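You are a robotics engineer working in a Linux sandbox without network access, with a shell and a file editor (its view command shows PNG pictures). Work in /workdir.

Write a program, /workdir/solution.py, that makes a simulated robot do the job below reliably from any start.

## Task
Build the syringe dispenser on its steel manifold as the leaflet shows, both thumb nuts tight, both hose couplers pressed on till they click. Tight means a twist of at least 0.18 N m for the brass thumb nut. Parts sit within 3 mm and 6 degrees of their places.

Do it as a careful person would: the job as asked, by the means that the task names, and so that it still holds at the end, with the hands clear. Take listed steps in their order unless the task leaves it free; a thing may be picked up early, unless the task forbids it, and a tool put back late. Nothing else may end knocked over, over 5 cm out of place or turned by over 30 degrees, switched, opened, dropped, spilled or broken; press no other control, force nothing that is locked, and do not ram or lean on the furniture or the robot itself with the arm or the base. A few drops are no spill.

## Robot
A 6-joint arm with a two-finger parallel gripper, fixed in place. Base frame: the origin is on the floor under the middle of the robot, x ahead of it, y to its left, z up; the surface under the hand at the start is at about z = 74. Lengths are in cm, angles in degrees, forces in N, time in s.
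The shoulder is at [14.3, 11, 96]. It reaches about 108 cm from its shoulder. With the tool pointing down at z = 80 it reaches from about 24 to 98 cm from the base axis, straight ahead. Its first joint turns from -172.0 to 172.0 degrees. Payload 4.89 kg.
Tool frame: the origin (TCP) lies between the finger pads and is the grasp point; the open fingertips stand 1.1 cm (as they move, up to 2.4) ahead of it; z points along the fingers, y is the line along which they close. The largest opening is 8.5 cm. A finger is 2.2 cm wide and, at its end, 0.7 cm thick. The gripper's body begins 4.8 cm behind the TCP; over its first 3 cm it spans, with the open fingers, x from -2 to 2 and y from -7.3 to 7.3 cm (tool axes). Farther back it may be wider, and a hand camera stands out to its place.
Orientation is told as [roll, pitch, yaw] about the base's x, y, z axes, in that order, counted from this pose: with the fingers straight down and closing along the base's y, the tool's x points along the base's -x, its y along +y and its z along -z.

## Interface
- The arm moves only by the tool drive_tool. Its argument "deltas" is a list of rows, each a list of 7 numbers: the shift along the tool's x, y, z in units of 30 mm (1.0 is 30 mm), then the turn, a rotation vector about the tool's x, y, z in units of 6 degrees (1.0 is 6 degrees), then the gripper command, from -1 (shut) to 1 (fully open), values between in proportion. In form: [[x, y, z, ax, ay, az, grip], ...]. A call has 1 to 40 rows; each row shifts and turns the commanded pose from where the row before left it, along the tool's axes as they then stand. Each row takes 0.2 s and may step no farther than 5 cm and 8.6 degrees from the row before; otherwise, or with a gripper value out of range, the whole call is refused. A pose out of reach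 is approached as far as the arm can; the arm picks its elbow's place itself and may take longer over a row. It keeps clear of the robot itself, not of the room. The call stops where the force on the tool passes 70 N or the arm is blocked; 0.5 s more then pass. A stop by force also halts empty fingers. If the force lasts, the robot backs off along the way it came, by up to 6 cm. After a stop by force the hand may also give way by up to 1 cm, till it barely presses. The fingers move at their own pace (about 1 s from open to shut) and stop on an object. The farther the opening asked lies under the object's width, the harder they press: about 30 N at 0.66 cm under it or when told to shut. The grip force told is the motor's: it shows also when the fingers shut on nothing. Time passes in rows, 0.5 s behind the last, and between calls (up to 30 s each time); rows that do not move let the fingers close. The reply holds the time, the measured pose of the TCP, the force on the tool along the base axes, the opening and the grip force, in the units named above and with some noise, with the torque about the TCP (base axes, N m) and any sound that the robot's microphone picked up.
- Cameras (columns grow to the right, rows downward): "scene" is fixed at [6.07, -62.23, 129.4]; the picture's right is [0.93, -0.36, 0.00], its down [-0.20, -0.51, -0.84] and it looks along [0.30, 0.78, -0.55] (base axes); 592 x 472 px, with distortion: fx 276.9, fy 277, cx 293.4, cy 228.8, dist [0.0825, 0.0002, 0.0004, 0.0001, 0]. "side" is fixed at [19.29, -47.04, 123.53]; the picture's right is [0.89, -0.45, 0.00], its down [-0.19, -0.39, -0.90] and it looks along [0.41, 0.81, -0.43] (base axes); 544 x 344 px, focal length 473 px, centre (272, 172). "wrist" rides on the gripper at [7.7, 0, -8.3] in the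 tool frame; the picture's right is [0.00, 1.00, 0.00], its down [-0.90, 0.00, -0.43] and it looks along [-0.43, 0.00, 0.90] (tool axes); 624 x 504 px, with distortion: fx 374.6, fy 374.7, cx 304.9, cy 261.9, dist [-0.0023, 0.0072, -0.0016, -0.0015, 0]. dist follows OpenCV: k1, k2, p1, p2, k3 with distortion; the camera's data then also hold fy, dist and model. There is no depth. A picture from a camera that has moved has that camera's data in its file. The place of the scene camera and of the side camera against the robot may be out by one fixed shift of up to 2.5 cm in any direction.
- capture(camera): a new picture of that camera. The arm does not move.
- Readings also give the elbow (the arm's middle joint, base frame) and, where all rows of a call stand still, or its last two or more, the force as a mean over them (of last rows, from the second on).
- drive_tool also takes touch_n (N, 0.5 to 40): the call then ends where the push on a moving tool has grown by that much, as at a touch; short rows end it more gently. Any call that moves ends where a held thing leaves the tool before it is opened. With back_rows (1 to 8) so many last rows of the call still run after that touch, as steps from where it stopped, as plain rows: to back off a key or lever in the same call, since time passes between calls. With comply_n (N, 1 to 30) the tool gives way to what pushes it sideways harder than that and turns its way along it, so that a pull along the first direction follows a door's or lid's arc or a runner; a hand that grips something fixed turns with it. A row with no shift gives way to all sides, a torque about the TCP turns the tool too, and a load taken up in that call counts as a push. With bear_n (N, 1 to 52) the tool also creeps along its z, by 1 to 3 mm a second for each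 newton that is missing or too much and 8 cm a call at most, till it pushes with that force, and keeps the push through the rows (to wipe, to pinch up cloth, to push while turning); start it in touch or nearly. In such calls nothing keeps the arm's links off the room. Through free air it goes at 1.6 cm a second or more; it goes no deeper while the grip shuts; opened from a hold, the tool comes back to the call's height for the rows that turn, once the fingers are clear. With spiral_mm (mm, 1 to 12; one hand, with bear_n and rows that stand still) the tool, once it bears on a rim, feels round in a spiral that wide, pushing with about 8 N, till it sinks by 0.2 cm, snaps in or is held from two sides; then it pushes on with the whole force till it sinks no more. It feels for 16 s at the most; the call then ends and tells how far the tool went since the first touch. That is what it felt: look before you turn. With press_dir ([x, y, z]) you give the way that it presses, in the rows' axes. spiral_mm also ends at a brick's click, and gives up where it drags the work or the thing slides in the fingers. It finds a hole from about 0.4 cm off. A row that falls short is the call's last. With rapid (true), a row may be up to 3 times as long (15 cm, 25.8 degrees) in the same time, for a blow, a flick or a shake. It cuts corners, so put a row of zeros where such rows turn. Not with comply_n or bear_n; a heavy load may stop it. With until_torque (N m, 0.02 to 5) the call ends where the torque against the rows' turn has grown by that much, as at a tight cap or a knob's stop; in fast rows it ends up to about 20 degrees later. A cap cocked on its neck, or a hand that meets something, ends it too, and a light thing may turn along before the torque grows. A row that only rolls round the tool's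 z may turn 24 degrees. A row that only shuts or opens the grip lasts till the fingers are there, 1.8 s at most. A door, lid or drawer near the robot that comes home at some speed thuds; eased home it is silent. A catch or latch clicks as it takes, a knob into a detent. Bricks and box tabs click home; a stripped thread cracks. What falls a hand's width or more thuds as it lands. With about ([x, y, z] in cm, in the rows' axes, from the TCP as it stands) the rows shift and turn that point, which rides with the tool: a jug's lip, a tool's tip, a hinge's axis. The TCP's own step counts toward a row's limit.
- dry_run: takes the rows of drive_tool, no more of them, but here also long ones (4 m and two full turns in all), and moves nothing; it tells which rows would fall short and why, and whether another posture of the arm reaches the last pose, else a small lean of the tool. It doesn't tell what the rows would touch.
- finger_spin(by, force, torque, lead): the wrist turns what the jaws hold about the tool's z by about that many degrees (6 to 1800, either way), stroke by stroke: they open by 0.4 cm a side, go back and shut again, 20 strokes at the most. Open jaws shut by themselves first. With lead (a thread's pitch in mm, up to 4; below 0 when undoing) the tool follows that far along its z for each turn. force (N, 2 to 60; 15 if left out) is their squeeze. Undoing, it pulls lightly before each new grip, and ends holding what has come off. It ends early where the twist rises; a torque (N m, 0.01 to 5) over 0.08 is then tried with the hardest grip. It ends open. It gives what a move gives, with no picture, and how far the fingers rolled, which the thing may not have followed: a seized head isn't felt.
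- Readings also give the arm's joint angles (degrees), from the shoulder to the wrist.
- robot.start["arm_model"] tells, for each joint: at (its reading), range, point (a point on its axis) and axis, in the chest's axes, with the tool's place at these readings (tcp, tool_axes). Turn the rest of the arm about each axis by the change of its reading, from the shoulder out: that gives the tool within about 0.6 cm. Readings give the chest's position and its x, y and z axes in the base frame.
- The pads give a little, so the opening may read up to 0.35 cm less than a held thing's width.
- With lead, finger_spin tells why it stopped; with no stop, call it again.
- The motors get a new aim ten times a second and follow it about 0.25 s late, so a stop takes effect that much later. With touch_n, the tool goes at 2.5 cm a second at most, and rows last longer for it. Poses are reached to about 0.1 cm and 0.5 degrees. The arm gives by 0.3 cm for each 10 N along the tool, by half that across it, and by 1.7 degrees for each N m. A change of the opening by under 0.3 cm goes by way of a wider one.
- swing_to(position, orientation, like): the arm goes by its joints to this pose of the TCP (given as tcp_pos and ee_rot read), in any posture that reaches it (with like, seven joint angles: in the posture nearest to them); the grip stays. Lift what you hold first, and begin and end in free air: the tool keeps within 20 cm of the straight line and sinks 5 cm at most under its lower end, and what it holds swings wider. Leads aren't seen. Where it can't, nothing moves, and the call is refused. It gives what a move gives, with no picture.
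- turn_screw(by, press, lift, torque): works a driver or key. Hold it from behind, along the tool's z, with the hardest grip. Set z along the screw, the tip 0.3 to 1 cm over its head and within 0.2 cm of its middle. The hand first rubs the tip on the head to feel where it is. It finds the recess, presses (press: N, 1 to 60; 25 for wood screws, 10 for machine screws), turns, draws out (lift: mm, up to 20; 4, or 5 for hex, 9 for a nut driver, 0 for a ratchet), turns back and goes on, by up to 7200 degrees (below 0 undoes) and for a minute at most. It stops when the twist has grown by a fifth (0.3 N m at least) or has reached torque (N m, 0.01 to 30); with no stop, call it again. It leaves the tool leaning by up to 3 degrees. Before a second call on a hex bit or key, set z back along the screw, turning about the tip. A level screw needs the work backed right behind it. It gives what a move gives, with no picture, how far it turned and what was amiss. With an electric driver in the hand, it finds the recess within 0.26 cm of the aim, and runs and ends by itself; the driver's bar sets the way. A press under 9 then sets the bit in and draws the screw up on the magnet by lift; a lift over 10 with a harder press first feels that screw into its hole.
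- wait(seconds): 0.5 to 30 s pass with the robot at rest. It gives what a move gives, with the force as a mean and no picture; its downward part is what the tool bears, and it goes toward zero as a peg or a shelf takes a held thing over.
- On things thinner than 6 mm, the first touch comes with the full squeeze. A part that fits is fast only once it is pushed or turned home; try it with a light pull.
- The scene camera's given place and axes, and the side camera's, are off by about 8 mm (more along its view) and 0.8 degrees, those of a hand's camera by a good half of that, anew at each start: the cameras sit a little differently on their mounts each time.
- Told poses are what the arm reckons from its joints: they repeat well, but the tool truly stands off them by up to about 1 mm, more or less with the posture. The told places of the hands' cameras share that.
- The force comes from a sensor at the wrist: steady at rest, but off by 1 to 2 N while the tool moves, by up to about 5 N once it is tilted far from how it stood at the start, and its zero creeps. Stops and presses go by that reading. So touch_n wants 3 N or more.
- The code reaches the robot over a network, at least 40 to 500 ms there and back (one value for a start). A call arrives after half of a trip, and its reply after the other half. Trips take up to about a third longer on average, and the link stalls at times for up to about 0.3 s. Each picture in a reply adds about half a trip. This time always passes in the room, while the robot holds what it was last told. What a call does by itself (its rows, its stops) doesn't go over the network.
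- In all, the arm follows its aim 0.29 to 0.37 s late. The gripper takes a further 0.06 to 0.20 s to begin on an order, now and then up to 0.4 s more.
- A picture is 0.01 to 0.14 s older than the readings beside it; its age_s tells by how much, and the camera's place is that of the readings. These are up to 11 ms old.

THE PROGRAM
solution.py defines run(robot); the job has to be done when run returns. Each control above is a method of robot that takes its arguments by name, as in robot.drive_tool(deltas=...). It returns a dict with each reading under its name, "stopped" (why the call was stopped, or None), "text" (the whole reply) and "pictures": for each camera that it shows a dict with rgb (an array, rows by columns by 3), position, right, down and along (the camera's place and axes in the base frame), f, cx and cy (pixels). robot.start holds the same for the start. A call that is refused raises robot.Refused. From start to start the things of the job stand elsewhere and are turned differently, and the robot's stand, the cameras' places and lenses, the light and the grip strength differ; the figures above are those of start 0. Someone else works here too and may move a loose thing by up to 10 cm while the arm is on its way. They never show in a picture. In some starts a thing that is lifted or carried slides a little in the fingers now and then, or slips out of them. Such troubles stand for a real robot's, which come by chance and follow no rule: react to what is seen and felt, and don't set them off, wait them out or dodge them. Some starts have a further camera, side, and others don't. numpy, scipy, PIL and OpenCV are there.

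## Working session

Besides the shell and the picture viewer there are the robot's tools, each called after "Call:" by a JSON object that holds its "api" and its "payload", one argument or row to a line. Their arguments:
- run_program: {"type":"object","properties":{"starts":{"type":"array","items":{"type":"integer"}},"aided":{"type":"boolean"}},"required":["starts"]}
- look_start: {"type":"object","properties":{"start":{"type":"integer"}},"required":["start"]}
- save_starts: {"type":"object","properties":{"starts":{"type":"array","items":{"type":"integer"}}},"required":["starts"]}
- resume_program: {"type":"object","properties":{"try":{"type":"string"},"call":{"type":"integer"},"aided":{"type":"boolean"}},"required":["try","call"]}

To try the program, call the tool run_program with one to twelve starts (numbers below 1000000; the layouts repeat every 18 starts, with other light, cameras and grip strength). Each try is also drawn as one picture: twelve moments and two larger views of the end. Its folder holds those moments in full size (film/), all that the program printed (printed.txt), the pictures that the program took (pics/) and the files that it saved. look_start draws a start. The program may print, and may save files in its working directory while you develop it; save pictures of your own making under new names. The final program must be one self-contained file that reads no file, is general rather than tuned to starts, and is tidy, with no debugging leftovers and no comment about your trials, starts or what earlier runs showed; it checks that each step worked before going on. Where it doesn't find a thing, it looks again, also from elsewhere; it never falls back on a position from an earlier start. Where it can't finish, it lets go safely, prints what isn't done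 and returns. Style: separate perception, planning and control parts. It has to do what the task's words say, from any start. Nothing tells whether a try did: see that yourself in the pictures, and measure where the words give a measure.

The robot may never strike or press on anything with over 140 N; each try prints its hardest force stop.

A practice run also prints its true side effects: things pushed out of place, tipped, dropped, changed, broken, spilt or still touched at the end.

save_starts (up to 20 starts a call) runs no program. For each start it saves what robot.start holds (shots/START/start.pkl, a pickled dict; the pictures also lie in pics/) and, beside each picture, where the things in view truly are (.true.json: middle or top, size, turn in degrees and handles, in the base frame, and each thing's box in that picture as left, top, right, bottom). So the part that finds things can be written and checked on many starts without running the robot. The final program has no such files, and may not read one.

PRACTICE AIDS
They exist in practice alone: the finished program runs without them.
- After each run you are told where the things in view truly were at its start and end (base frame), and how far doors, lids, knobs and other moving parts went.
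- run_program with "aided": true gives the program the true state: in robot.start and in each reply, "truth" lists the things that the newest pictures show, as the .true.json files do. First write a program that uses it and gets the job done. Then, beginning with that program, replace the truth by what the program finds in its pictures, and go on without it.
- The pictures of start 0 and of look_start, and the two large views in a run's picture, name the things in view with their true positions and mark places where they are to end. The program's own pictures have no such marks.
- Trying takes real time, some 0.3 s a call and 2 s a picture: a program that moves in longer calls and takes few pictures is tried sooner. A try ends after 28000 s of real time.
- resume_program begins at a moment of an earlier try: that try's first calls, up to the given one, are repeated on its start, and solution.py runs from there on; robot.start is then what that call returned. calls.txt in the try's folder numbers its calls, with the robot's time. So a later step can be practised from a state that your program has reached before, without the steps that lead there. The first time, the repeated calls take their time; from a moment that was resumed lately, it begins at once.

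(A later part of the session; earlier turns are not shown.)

View /tmp/m_side0.png

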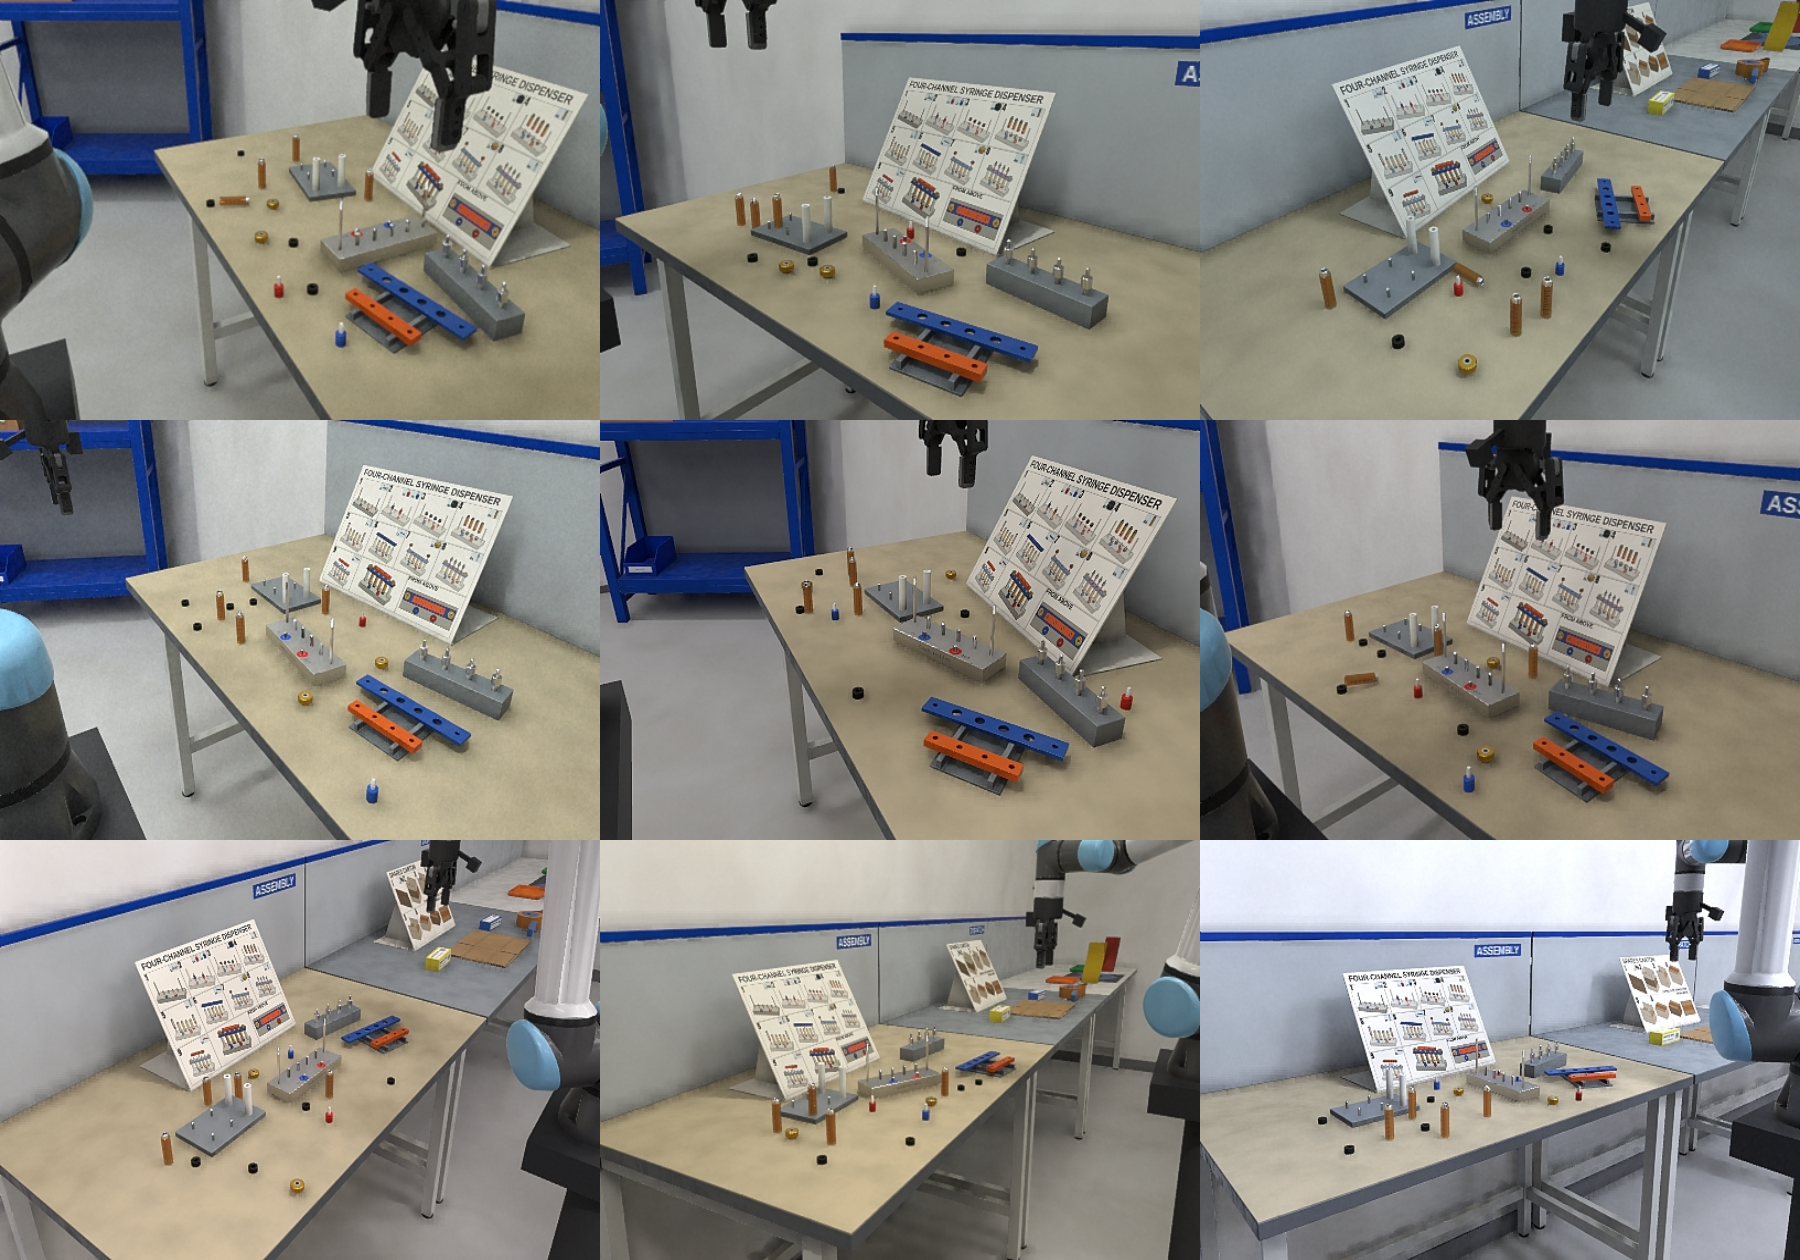

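View /tmp/m_wrist0.png

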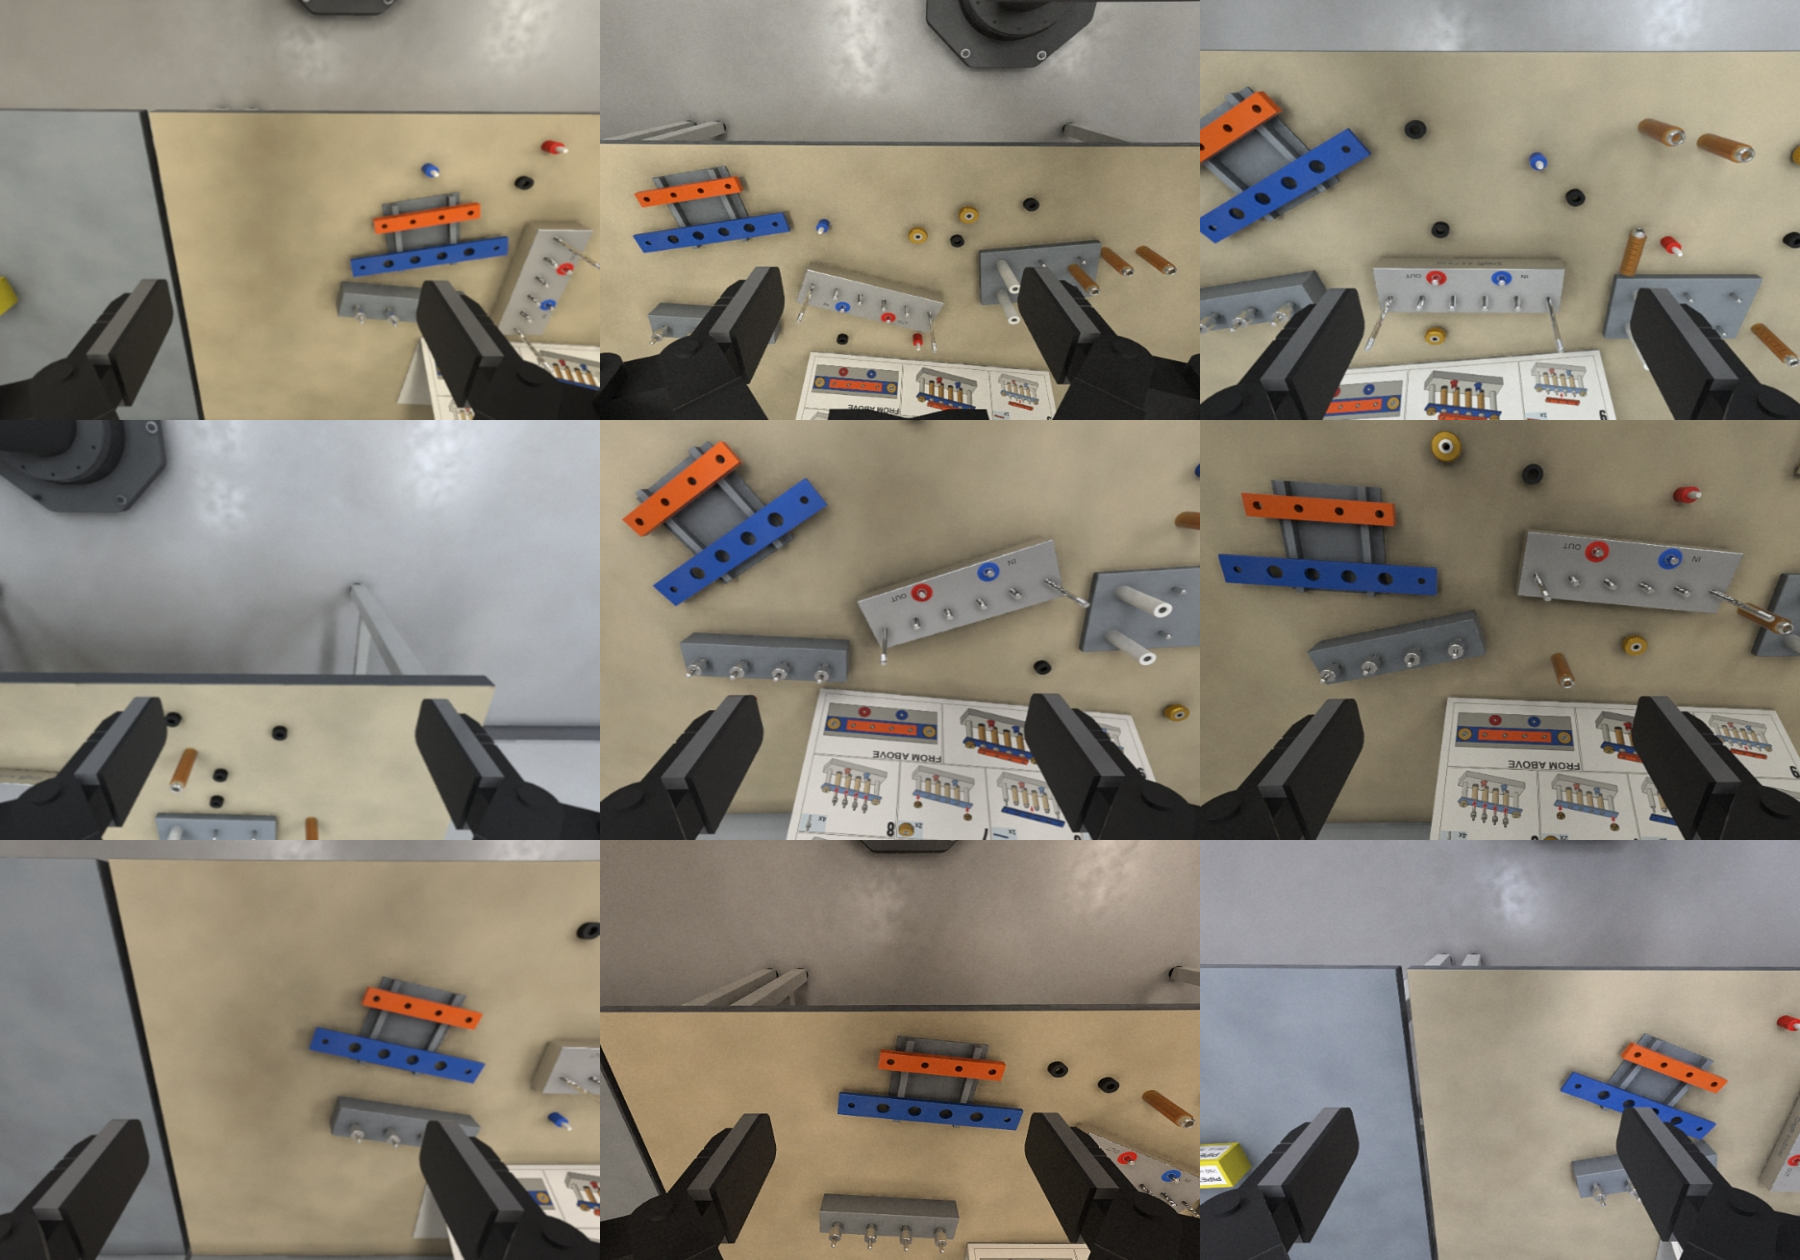

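```bash
mkdir -p /workdir/dev && cd /workdir && cat > dev/base.py <<'EOF'
import numpy as np, cv2, pickle, time
from scipy.spatial.transform import Rotation as Rot
R0 = np.diag([-1.0, 1.0, -1.0])
def rpy(r,p,y): return Rot.from_euler('xyz',[r,p,y],degrees=True).as_matrix()@R0
def to_rpy(R): return Rot.from_matrix(R@R0).as_euler('xyz',degrees=True)
class Arm:
    def __init__(s,robot):
        s.r=robot; s.take(robot.start); s.grip=1.0; s.n=0
    def take(s,rep):
        s.last=rep; s.p=np.array(rep['tcp_pos'],float); s.R=rpy(*rep['ee_rot']); return rep
    def rows(s,p0,R0_,p,R,grip,step=4.5,ang=8.0):
        rv=Rot.from_matrix(R0_.T@R).as_rotvec()
        n=int(max(1,np.ceil(np.linalg.norm(p-p0)/step),np.ceil(np.degrees(np.linalg.norm(rv))/ang)))
        out=[];Rc=R0_.copy(); dR=Rot.from_rotvec(rv/n).as_matrix()
        for i in range(n):
            out.append([*(Rc.T@(p-p0)/n/3.0),*(np.degrees(rv/n)/6.0),grip]); Rc=Rc@dR
        return [[float(v) for v in r] for r in out]
    def go(s,p,R=None,grip=None,step=4.5,**kw):
        if grip is not None: s.grip=grip
        R=s.R if R is None else R
        rows=s.rows(s.p,s.R,np.array(p,float),R,s.grip,step)
        while rows:
            rep=s.take(s.r.drive_tool(deltas=rows[:40],**kw)); rows=rows[40:]
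        return rep
    def snap(s,name,cam='wrist'):
        rep=s.take(s.r.capture(camera=cam))
        pickle.dump(rep,open(f'{name}.pkl','wb'))
        cv2.imwrite(f'{name}.png',rep['pictures'][cam]['rgb'][...,::-1])
        return rep['pictures'][cam]
EOF
cat dev/base.py > solution.py; cat >> solution.py <<'EOF'
def run(robot):
    a=Arm(robot)
    print([m for m in dir(robot) if not m.startswith('_')])
    print(robot.start.get('truth'))
    t=time.time()
    rep=a.go([60,20,112],rpy(0,0,0))
    print(time.time()-t, rep['text'], rep.keys(), list(rep['pictures']) if 'pictures' in rep else None)
    a.snap('a0'); print(a.last['text'], a.last.get('truth'))
    rep=a.go([68,24,102],rpy(0,-35,0)); print(rep['text'])
    a.snap('a1')
    rep=a.go([74,28,100],rpy(0,-35,0)); print(rep['text'])
    a.snap('a2')
    rep=a.go([74,14,100],rpy(0,-35,0)); print(rep['text'])
    a.snap('a3')
    a.snap('a4','side')
EOF
```

```text
(no output)
```

Call:
{"api": "run_program", "payload": {
  "starts": [4],
  "aided": true
}}

```text
start 4: the program crashed; ended at 2 s after 2 calls; force stops 0; side effects: none; picture: runs/002_start4/film.png
truly, at the start (base frame, cm): dispenser manifold middle [69.3, 7.1, 79.6], turned -70.0 degrees; seal ring middle [49.7, 2.2, 74.5], turned -2.0 degrees; amber barrel middle [65.1, 44.3, 77.2], turned -86.0 degrees; plunger middle [78.3, -8.0, 77.8], turned -94.0 degrees; seal ring middle [49.6, 36.2, 74.5], turned 107.0 degrees; amber barrel middle [51.4, 35.6, 77.2], turned -82.0 degrees; plunger middle [78.0, -12.5, 77.8], turned -94.0 degrees; seal ring middle [59.9, 55.1, 74.5], turned 9.0 degrees; amber barrel middle [60.6, 29.7, 77.2], turned 124.0 degrees; plunger middle [77.7, -17.1, 77.8], turned -94.0 degrees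; seal ring middle [80.4, 18.5, 74.5], turned -91.0 degrees; amber barrel middle [67.1, 51.0, 77.2], turned 31.0 degrees; plunger middle [77.4, -21.7, 77.8], turned -94.0 degrees; clamp plate middle [63.1, -15.8, 75.9], turned -57.0 degrees; drive bar middle [57.2, -19.7, 76.1], turned -57.0 degrees; spacer sleeve middle [69.0, 25.0, 78.5], turned -86.0 degrees
truly, at the end (base frame, cm): dispenser manifold middle [69.3, 7.1, 79.6], turned -70.0 degrees; seal ring middle [49.7, 2.2, 74.5], turned -2.0 degrees; amber barrel middle [65.1, 44.3, 77.2], turned -86.0 degrees; plunger middle [78.3, -8.0, 77.8], turned -94.0 degrees; seal ring middle [49.6, 36.2, 74.5], turned 107.0 degrees; amber barrel middle [51.4, 35.6, 77.2], turned -82.0 degrees; plunger middle [78.0, -12.5, 77.8], turned -94.0 degrees; seal ring middle [59.9, 55.1, 74.5], turned 9.0 degrees; amber barrel middle [60.6, 29.7, 77.2], turned 124.0 degrees; plunger middle [77.7, -17.1, 77.8], turned -94.0 degrees; seal ring middle [80.4, 18.5, 74.5], turned -91.0 degrees; amber barrel middle [67.1, 51.0, 77.2], turned 31.0 degrees; plunger middle [77.4, -21.7, 77.8], turned -94.0 degrees; clamp plate middle [63.1, -15.8, 75.9], turned -57.0 degrees; drive bar middle [57.2, -19.7, 76.1], turned -57.0 degrees; spacer sleeve middle [69.0, 25.0, 78.5], turned -86.0 degrees
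z': [74.5, 81.2]}, {'name': 'seal ring', 'centre': [59.9, 55.1, 74.5], 'size': [1.9, 1.8, 1.0], 'yaw': 9.0, 'tilt': 0, 'foot_top_z': [74.0, 75.0]}, {'name': 'amber barrel', 'centre': [60.6, 29.7, 77.2], 'size': [1.8, 1.7, 6.3], 'yaw': 124.0, 'tilt': 0, 'foot_top_z': [74.0, 80.3]}, {'name': 'plunger', 'centre': [77.7, -17.1, 77.8], 'size': [1.6, 1.6, 6.7], 'yaw': -94.0, 'tilt': 0, 'foot_top_z': [74.5, 81.2]}, {'name': 'seal ring', 'centre': [80.4, 18.5, 74.5], 'size': [1.9, 1.8, 1.0], 'yaw': -91.0, 'tilt': 0, 'foot_top_z': [74.0, 75.0]}, {'name': 'amber barrel', 'centre': [67.1, 51.0, 77.2], 'size': [1.8, 1.7, 6.3], 'yaw': 31.0, 'tilt': 0, 'foot_top_z': [74.0, 80.3]}, {'name': 'plunger', 'centre': [77.4, -21.7, 77.8], 'size': [1.6, 1.6, 6.7], 'yaw': -94.0, 'tilt': 0, 'foot_top_z': [74.5, 81.2]}, {'name': 'clamp plate', 'centre': [63.1, -15.8, 75.9], 'size': [21.0, 3.2, 0.6], 'yaw': -57.0, 'tilt': 0, 'foot_top_z': [75.6, 76.2]}, {'name': 'drive bar', 'centre': [57.2, -19.7, 76.1], 'size': [13.2, 2.2, 1.0], 'yaw': -57.0, 'tilt': 0, 'foot_top_z': [75.6, 76.6]}, {'name': 'spacer sleeve', 'centre': [69.0, 25.0, 78.5], 'size': [1.6, 1.5, 6.6], 'yaw': -86.0, 'tilt': 0, 'foot_top_z': [75.2, 81.8]}]
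1.4704060554504395 clock: 1.9
tcp_pos: [59.99, 20.0, 112.0]
ee_rot: [-0.1, -0.1, 0.0]
force: [-0.4, 0.0, 0.1]
moment: [-0.01, -0.06, 0.0]
finger_gap: 8.53
grasp_force: 0.0
joint angles: [6.9, 9.2, 0.0, 83.4, 92.7, 90.1, 6.9]
elbow: [12.7, 1.51, 138.01]
joints allow a turn about the tool's z of: [160.0, -180.0]
chest position: [0.0, 0.01, 96.01]
chest axes: [[1.0, 0.0001, 0.0], [-0.0001, 1.0, 0.0], [0.0, 0.0, 1.0]] dict_keys(['stopped', 'text', 'clock', 'tcp_pos', 'ee_rot', 'force', 'moment', 'finger_gap', 'grasp_force', 'joint angles', 'elbow', "joints allow a turn about the tool's z of", 'chest position', 'chest axes', 'truth', 'pictures']) []
Traceback (most recent call last):
  File "solution.py", line 37, in run
    a.snap('a0'); print(a.last['text'], a.last.get('truth'))
    ~~~~~~^^^^^^
  File "solution.py", line 26, in snap
    rep=s.take(s.r.capture(camera=cam))
  File "solution.py", line 10, in take
    s.last=rep; s.p=np.array(rep['tcp_pos'],float); s.R=rpy(*rep['ee_rot']); return rep
                             ~~~^^^^^^^^^^^
KeyError: 'tcp_pos'
```

```bash
cd /workdir && sed -i 's/rep=s.take(s.r.capture(camera=cam))/rep=s.r.capture(camera=cam); s.cap=rep; rep=dict(rep,last=s.last)/' dev/base.py; cat dev/base.py > solution.py; cat >> solution.py <<'EOF'
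def run(robot):
    a=Arm(robot)
    print([m for m in dir(robot) if not m.startswith('_')])
    t=time.time()
    rep=a.go([60,20,112],rpy(0,0,0))
    a.snap('a0'); print(a.cap['text'], a.cap.keys(), time.time()-t)
    rep=a.go([66,6,102],rpy(0,-35,0)); print(rep['text'])
    a.snap('a1')
    rep=a.go([76,13,100],rpy(0,-35,0)); print(rep['text'])
    a.snap('a2')
    rep=a.go([76,0,100],rpy(0,-35,0)); print(rep['text'])
    a.snap('a3')
    a.snap('a4','side')
EOF
cat runs/002_start4/calls.txt; ls -R runs/002_start4
```

```text
1 1.9 s drive_tool
2 2.0 s capture
runs/002_start4:
calls.txt
film
film.png
pics
printed.txt
solution.py

runs/002_start4/film:
00_0s.png
01_0s.png
02_0s.png
03_0s.png
04_0s.png
05_0s.png
06_2s.png
07_2s.png
08_2s.png
09_2s.png
10_2s.png
11_2s.png

runs/002_start4/pics:
000_scene.json
000_scene.png
000_side.json
000_side.png
000_wrist.json
000_wrist.png
002_wrist.json
002_wrist.png
```

Call:
{"api": "run_program", "payload": {
  "starts": [4],
  "aided": true
}}

```text
start 4: the program ran to its end; ended at 11 s after 9 calls; force stops 0; side effects: none; picture: runs/003_start4/film.png
truly, at the start (base frame, cm): dispenser manifold middle [69.3, 7.1, 79.6], turned -70.0 degrees; seal ring middle [49.7, 2.2, 74.5], turned -2.0 degrees; amber barrel middle [65.1, 44.3, 77.2], turned -86.0 degrees; plunger middle [78.3, -8.0, 77.8], turned -94.0 degrees; seal ring middle [49.6, 36.2, 74.5], turned 107.0 degrees; amber barrel middle [51.4, 35.6, 77.2], turned -82.0 degrees; plunger middle [78.0, -12.5, 77.8], turned -94.0 degrees; seal ring middle [59.9, 55.1, 74.5], turned 9.0 degrees; amber barrel middle [60.6, 29.7, 77.2], turned 124.0 degrees; plunger middle [77.7, -17.1, 77.8], turned -94.0 degrees; seal ring middle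 [80.4, 18.5, 74.5], turned -91.0 degrees; amber barrel middle [67.1, 51.0, 77.2], turned 31.0 degrees; plunger middle [77.4, -21.7, 77.8], turned -94.0 degrees; clamp plate middle [63.1, -15.8, 75.9], turned -57.0 degrees; drive bar middle [57.2, -19.7, 76.1], turned -57.0 degrees; spacer sleeve middle [69.0, 25.0, 78.5], turned -86.0 degrees
truly, at the end (base frame, cm): dispenser manifold middle [69.3, 7.1, 79.6], turned -70.0 degrees; seal ring middle [49.7, 2.2, 74.5], turned -2.0 degrees; amber barrel middle [65.1, 44.3, 77.2], turned -86.0 degrees; plunger middle [78.3, -8.0, 77.8], turned -94.0 degrees; seal ring middle [49.6, 36.2, 74.5], turned 107.0 degrees; amber barrel middle [51.4, 35.6, 77.2], turned -82.0 degrees; plunger middle [78.0, -12.5, 77.8], turned -94.0 degrees; seal ring middle [59.9, 55.1, 74.5], turned 9.0 degrees; amber barrel middle [60.6, 29.7, 77.2], turned 124.0 degrees; plunger middle [77.7, -17.1, 77.8], turned -94.0 degrees; seal ring middle [80.4, 18.5, 74.5], turned -91.0 degrees; amber barrel middle [67.1, 51.0, 77.2], turned 31.0 degrees; plunger middle [77.4, -21.7, 77.8], turned -94.0 degrees; clamp plate middle [63.1, -15.8, 75.9], turned -57.0 degrees; drive bar middle [57.2, -19.7, 76.1], turned -57.0 degrees; spacer sleeve middle [69.0, 25.0, 78.5], turned -86.0 degrees
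['Refused', 'start']
taken dict_keys(['stopped', 'text', 'taken', 'truth', 'pictures']) 2.8785080909729004
clock: 5.5
tcp_pos: [65.85, 6.06, 101.98]
ee_rot: [-0.2, -34.6, 0.3]
force: [0.2, -0.5, 0.4]
moment: [0.09, 0.07, 0.05]
finger_gap: 8.53
grasp_force: 0.1
joint angles: [-9.3, 5.2, 0.0, 119.0, 158.5, 84.8, -7.9]
elbow: [9.91, 0.11, 138.31]
joints allow a turn about the tool's z of: [180.0, -160.0]
chest position: [0.0, 0.01, 96.01]
chest axes: [[1.0, 0.0, 0.0], [0.0, 1.0, 0.0], [0.0, 0.0, 1.0]]
clock: 7.9
tcp_pos: [76.08, 12.93, 100.04]
ee_rot: [0.3, -35.0, -0.4]
force: [-0.5, -0.5, 0.1]
moment: [0.08, -0.03, 0.04]
finger_gap: 8.53
grasp_force: 0.1
joint angles: [-0.5, 20.9, 0.0, 102.5, 158.4, 89.7, 0.0]
elbow: [21.21, 0.61, 135.7]
joints allow a turn about the tool's z of: [170.0, -170.0]
chest position: [0.0, 0.01, 96.01]
chest axes: [[1.0, 0.0, 0.0], [0.0, 1.0, 0.0], [0.0, 0.0, 1.0]]
clock: 10.4
tcp_pos: [75.95, 0.12, 100.07]
ee_rot: [-0.3, -35.4, 0.4]
force: [-0.1, -0.5, 0.2]
moment: [0.08, 0.01, 0.03]
finger_gap: 8.53
grasp_force: 0.1
joint angles: [-13.7, 18.8, 0.0, 105.5, 158.9, 82.2, -11.6]
elbow: [19.49, -2.59, 136.2]
joints allow a turn about the tool's z of: [180.0, -160.0]
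chest position: [0.0, 0.01, 96.01]
chest axes: [[1.0, 0.0, 0.0], [0.0, 1.0, 0.0], [0.0, 0.0, 1.0]]
```

```bash
cd /workdir/runs/003_start4; ls . pics; python3 -c "
import cv2,numpy as np
for n in ['a1','a2','a3']:
    i=cv2.imread(n+'.png'); i=cv2.rotate(i,cv2.ROTATE_180); cv2.imwrite('/tmp/'+n+'.png',cv2.resize(i,None,fx=2.4,fy=2.4,interpolation=cv2.INTER_CUBIC))
"
```

```text
.:
a0.pkl
a0.png
a1.pkl
a1.png
a2.pkl
a2.png
a3.pkl
a3.png
a4.pkl
a4.png
calls.txt
film
film.png
pics
printed.txt
solution.py

pics:
000_scene.json
000_scene.png
000_side.json
000_side.png
000_wrist.json
000_wrist.png
002_wrist.json
002_wrist.png
005_wrist.json
005_wrist.png
007_wrist.json
007_wrist.png
009_wrist.json
009_wrist.png
011_side.json
011_side.png
```

View /tmp/a1.png

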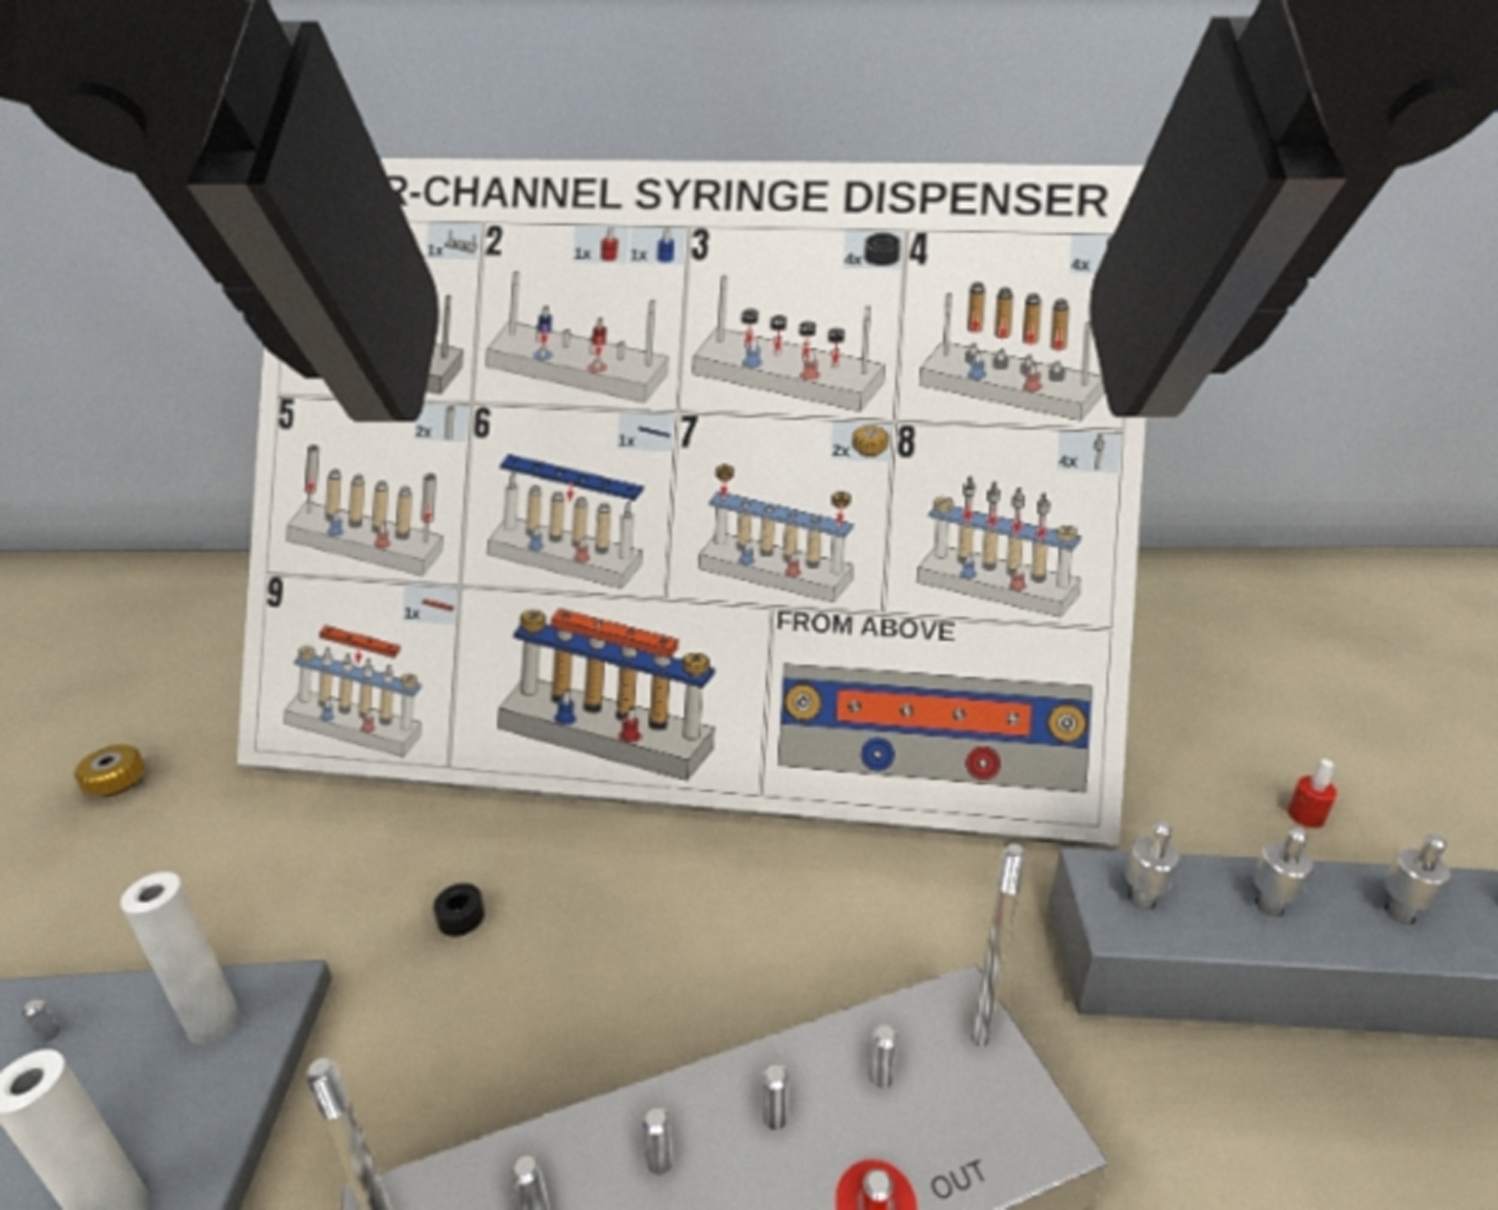

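View /tmp/a2.png

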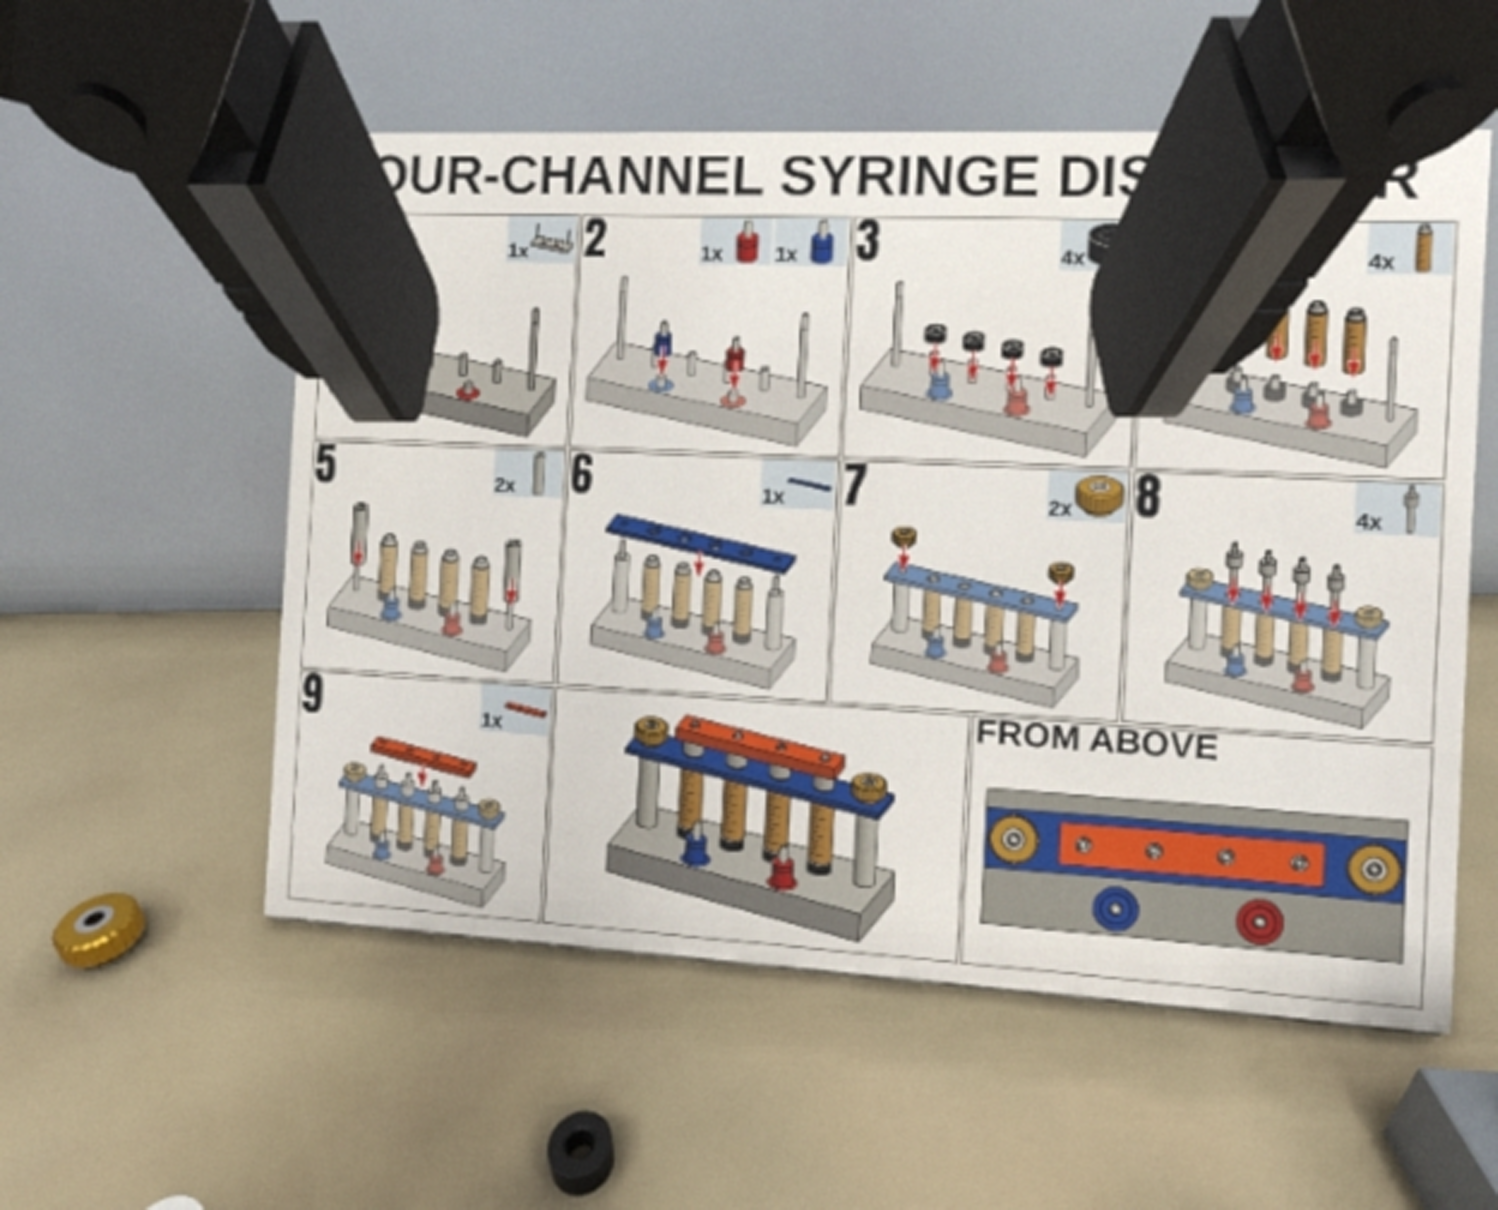

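View /tmp/m_side1.png

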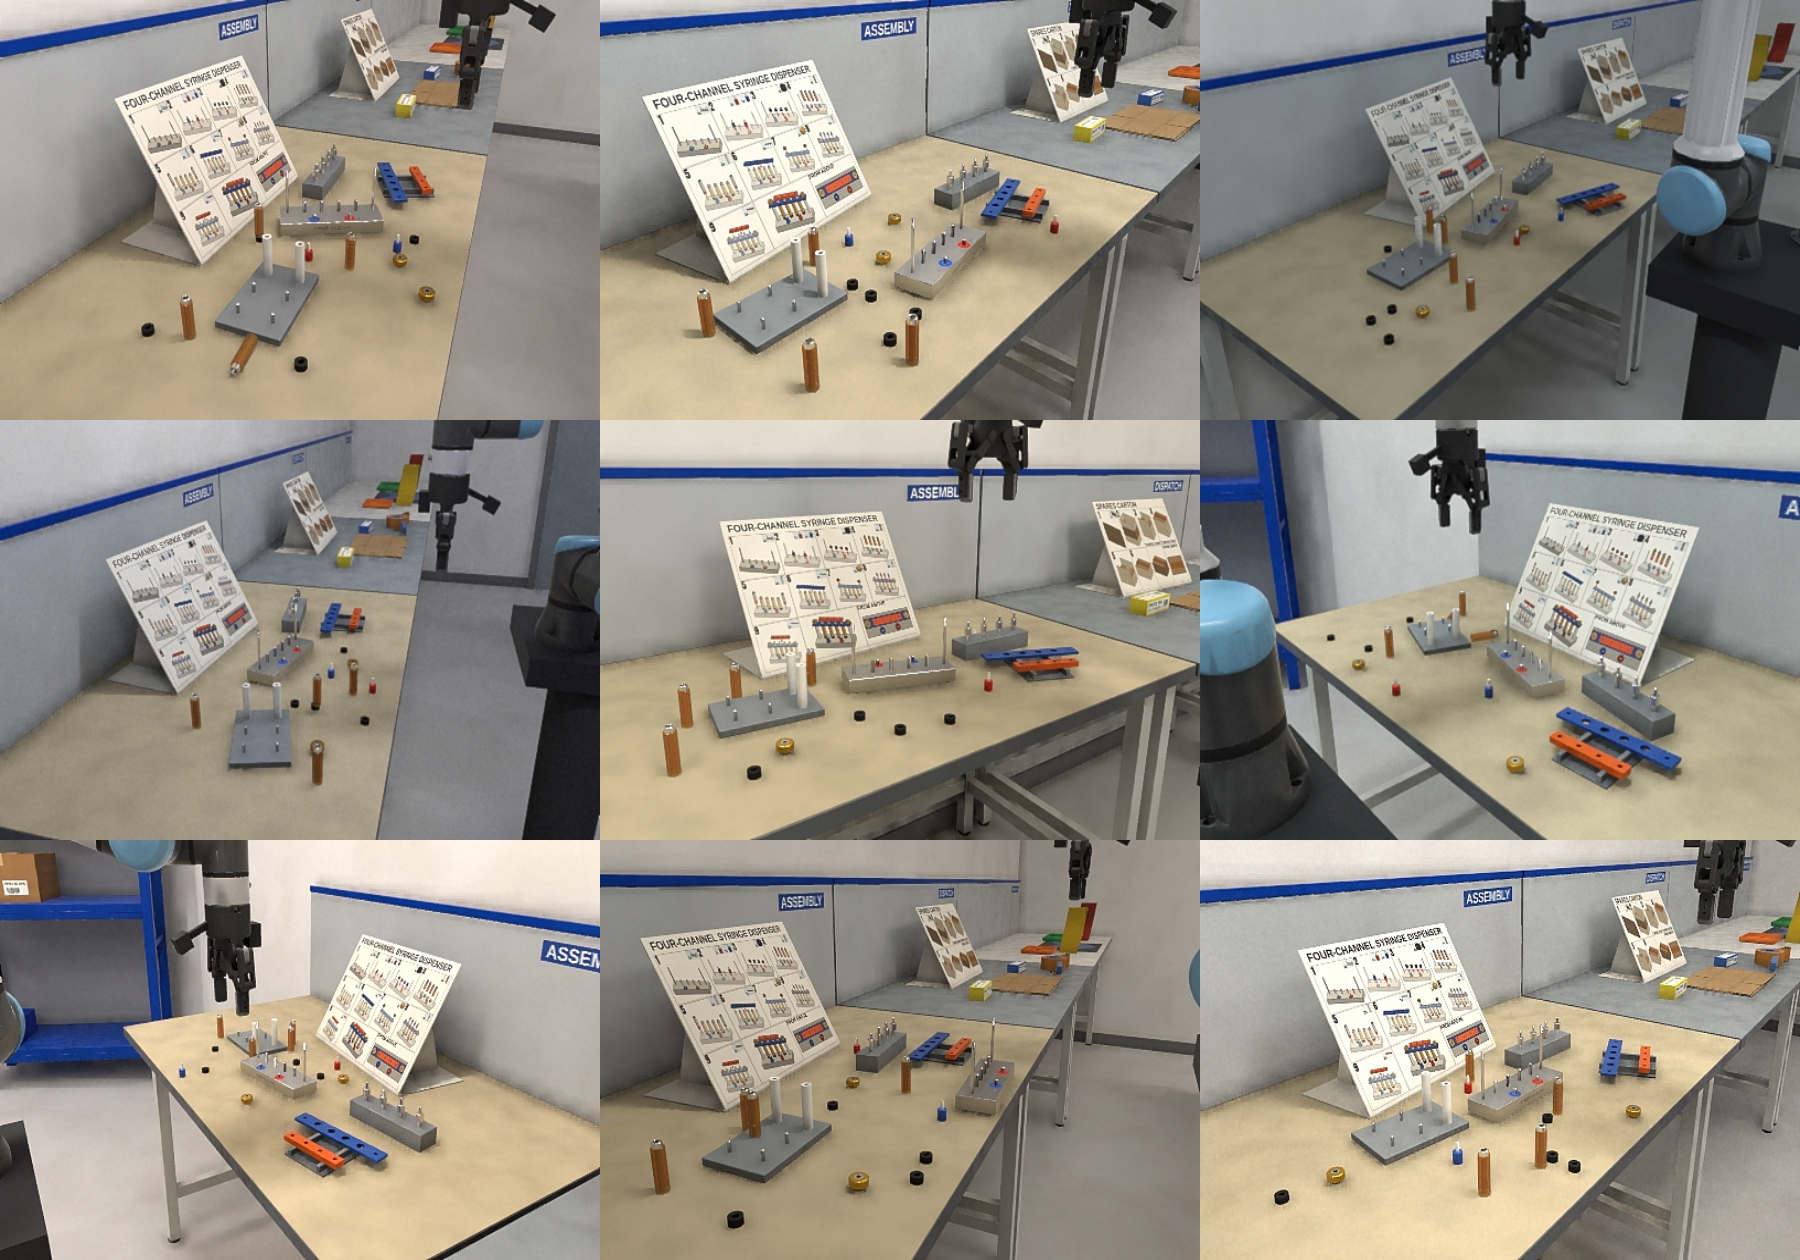

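```bash
cd /workdir; python3 -c "
import pickle,numpy as np,sys
sys.path.insert(0,'dev')
from base import *
for s in range(18):
    d=pickle.load(open(f'shots/{s}/start.pkl','rb'))
    p=d['pictures']['wrist']
    R=np.array(d['arm_model']['tool_axes']).T
    C=np.array([p['right'],p['down'],p['along']]).T
    print(s,np.round(R.T@(p['position']-d['tcp_pos']),2),np.round(R.T@p['along'],3),np.round(R.T@p['right'],3),p['f'],p['cx'],p['cy'],p['dist'],d['finger_gap'], d['arm_model']['point'][0], d['arm_model']['range'][-1])
"
```

```text
0 [ 7.65 -0.02 -8.25] [-0.432  0.     0.902] [-0.  1. -0.] 374.6 304.9 261.9 [-0.0023  0.0072 -0.0016 -0.0015  0.    ] 8.51 [6.0, 0.0, 0.0] [-175.0, 175.0]
1 [ 7.4  -0.02 -7.62] [-0.429  0.     0.903] [-0.  1. -0.] 374.6 304.9 261.9 [-0.0023  0.0072 -0.0016 -0.0015  0.    ] 8.53 [6.0, 0.0, 0.0] [-175.0, 175.0]
2 [ 7.69 -0.04 -8.27] [-0.429  0.001  0.903] [-0.     1.    -0.001] 374.6 304.9 261.9 [-0.0023  0.0072 -0.0016 -0.0015  0.    ] 8.53 [6.0, 0.0, 0.0] [-175.0, 175.0]
3 [ 7.67  0.03 -8.28] [-0.43  -0.001  0.903] [-0.     1.     0.001] 374.6 304.9 261.9 [-0.0023  0.0072 -0.0016 -0.0015  0.    ] 8.51 [6.0, 0.0, 0.0] [-175.0, 175.0]
4 [ 7.67  0.01 -8.28] [-0.43   0.001  0.903] [ 0.002  1.    -0.   ] 374.6 304.9 261.9 [-0.0023  0.0072 -0.0016 -0.0015  0.    ] 8.53 [6.0, 0.0, 0.0] [-175.0, 175.0]
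5 [ 7.7  -0.01 -8.27] [-0.429 -0.     0.903] [0.001 1.    0.001] 374.6 304.9 261.9 [-0.0023  0.0072 -0.0016 -0.0015  0.    ] 8.52 [6.0, 0.0, 0.0] [-175.0, 175.0]
6 [ 7.66  0.01 -8.28] [-0.431  0.003  0.902] [ 0.002  1.    -0.003] 374.6 304.9 261.9 [-0.0023  0.0072 -0.0016 -0.0015  0.    ] 8.52 [6.0, 0.0, 0.0] [-175.0, 175.0]
7 [ 7.72  0.03 -8.24] [-0.43   0.     0.903] [ 0.  1. -0.] 374.6 304.9 261.9 [-0.0023  0.0072 -0.0016 -0.0015  0.    ] 8.53 [6.0, 0.0, 0.0] [-175.0, 175.0]
8 [ 7.71 -0.04 -8.25] [-0.43   0.001  0.903] [ 0.001  1.    -0.001] 374.6 304.9 261.9 [-0.0023  0.0072 -0.0016 -0.0015  0.    ] 8.53 [6.0, 0.0, 0.0] [-175.0, 175.0]
9 [ 7.69 -0.02 -8.29] [-0.431 -0.     0.902] [-0.001  1.     0.   ] 374.6 304.9 261.9 [-0.0023  0.0072 -0.0016 -0.0015  0.    ] 8.51 [6.0, 0.0, 0.0] [-175.0, 175.0]
10 [ 7.72 -0.02 -8.28] [-0.43  -0.     0.903] [0.001 1.    0.   ] 374.6 304.9 261.9 [-0.0023  0.0072 -0.0016 -0.0015  0.    ] 8.51 [6.0, 0.0, 0.0] [-175.0, 175.0]
11 [ 7.66 -0.04 -8.26] [-0.43   0.001  0.903] [ 0.001  1.    -0.001] 374.6 304.9 261.9 [-0.0023  0.0072 -0.0016 -0.0015  0.    ] 8.52 [6.0, 0.0, 0.0] [-175.0, 175.0]
12 [ 7.71  0.01 -8.27] [-0.43   0.001  0.903] [0.002 1.    0.   ] 374.6 304.9 261.9 [-0.0023  0.0072 -0.0016 -0.0015  0.    ] 8.51 [6.0, 0.0, 0.0] [-175.0, 175.0]
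13 [ 7.67  0.03 -8.29] [-0.431 -0.001  0.902] [-0.001  1.     0.001] 374.6 304.9 261.9 [-0.0023  0.0072 -0.0016 -0.0015  0.    ] 8.51 [6.0, 0.0, 0.0] [-175.0, 175.0]
14 [ 7.68  0.02 -8.28] [-0.43  -0.     0.903] [-0.  1.  0.] 374.6 304.9 261.9 [-0.0023  0.0072 -0.0016 -0.0015  0.    ] 8.53 [6.0, 0.0, 0.0] [-175.0, 175.0]
15 [ 7.68  0.   -8.24] [-0.43   0.     0.903] [-0.001  1.    -0.   ] 374.6 304.9 261.9 [-0.0023  0.0072 -0.0016 -0.0015  0.    ] 8.53 [6.0, 0.0, 0.0] [-175.0, 175.0]
16 [ 7.64 -0.01 -8.27] [-0.43   0.001  0.903] [-0.     1.    -0.001] 374.6 304.9 261.9 [-0.0023  0.0072 -0.0016 -0.0015  0.    ] 8.52 [6.0, 0.0, 0.0] [-175.0, 175.0]
17 [ 7.65 -0.01 -8.25] [-0.43  -0.002  0.903] [-0.001  1.     0.002] 374.6 304.9 261.9 [-0.0023  0.0072 -0.0016 -0.0015  0.    ] 8.51 [6.0, 0.0, 0.0] [-175.0, 175.0]
```

```bash
cd /workdir && cat dev/base.py > solution.py; cat >> solution.py <<'EOF'
def run(robot):
    a=Arm(robot)
    def look(name,tgt,dist,yaw,pitch=0):
        R=rpy(0,0,yaw)@Rot.from_euler('y',-pitch,degrees=True).as_matrix()
        cam=np.array([7.68,0,-8.27]); al=np.array([-0.43,0,0.903])+np.array([0.9,0,0.43])*0.12
        p=np.array(tgt)-R@(cam+al*dist)
        a.go([a.p[0],a.p[1],max(a.p[2],92)])
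        a.go([p[0],p[1],max(p[2],92)],R); a.go(p,R)
        r=a.take(robot.wait(seconds=0.5))
        print(name,p.round(2),r['tcp_pos'],r['ee_rot'])
        a.snap(name)
    look('m0',[69.3,7.1,77],24,20)
    look('m1',[69.3,7.1,77],24,-70)
    look('m2',[69.3,7.1,77],24,110)
    look('m3',[69.3,7.1,78],24,20,-30)
    look('p0',[78,-14,79],17,0)
    look('p1',[78,-14,79],19,0,-35)
    look('c0',[61,-17,76],24,33)
    look('c1',[61,-17,76],22,33,-35)
    look('b0',[60.6,29.7,78],15,0)
    look('b1',[51.4,35.6,77],17,0,-35)
    look('s0',[69,25,80],17,0)
    look('r0',[49.7,2.2,74.5],14,0)
    look('o0',[62,40,74],42,0)
    look('o1',[62,-5,74],42,0)
EOF
```

```text
(no output)
```

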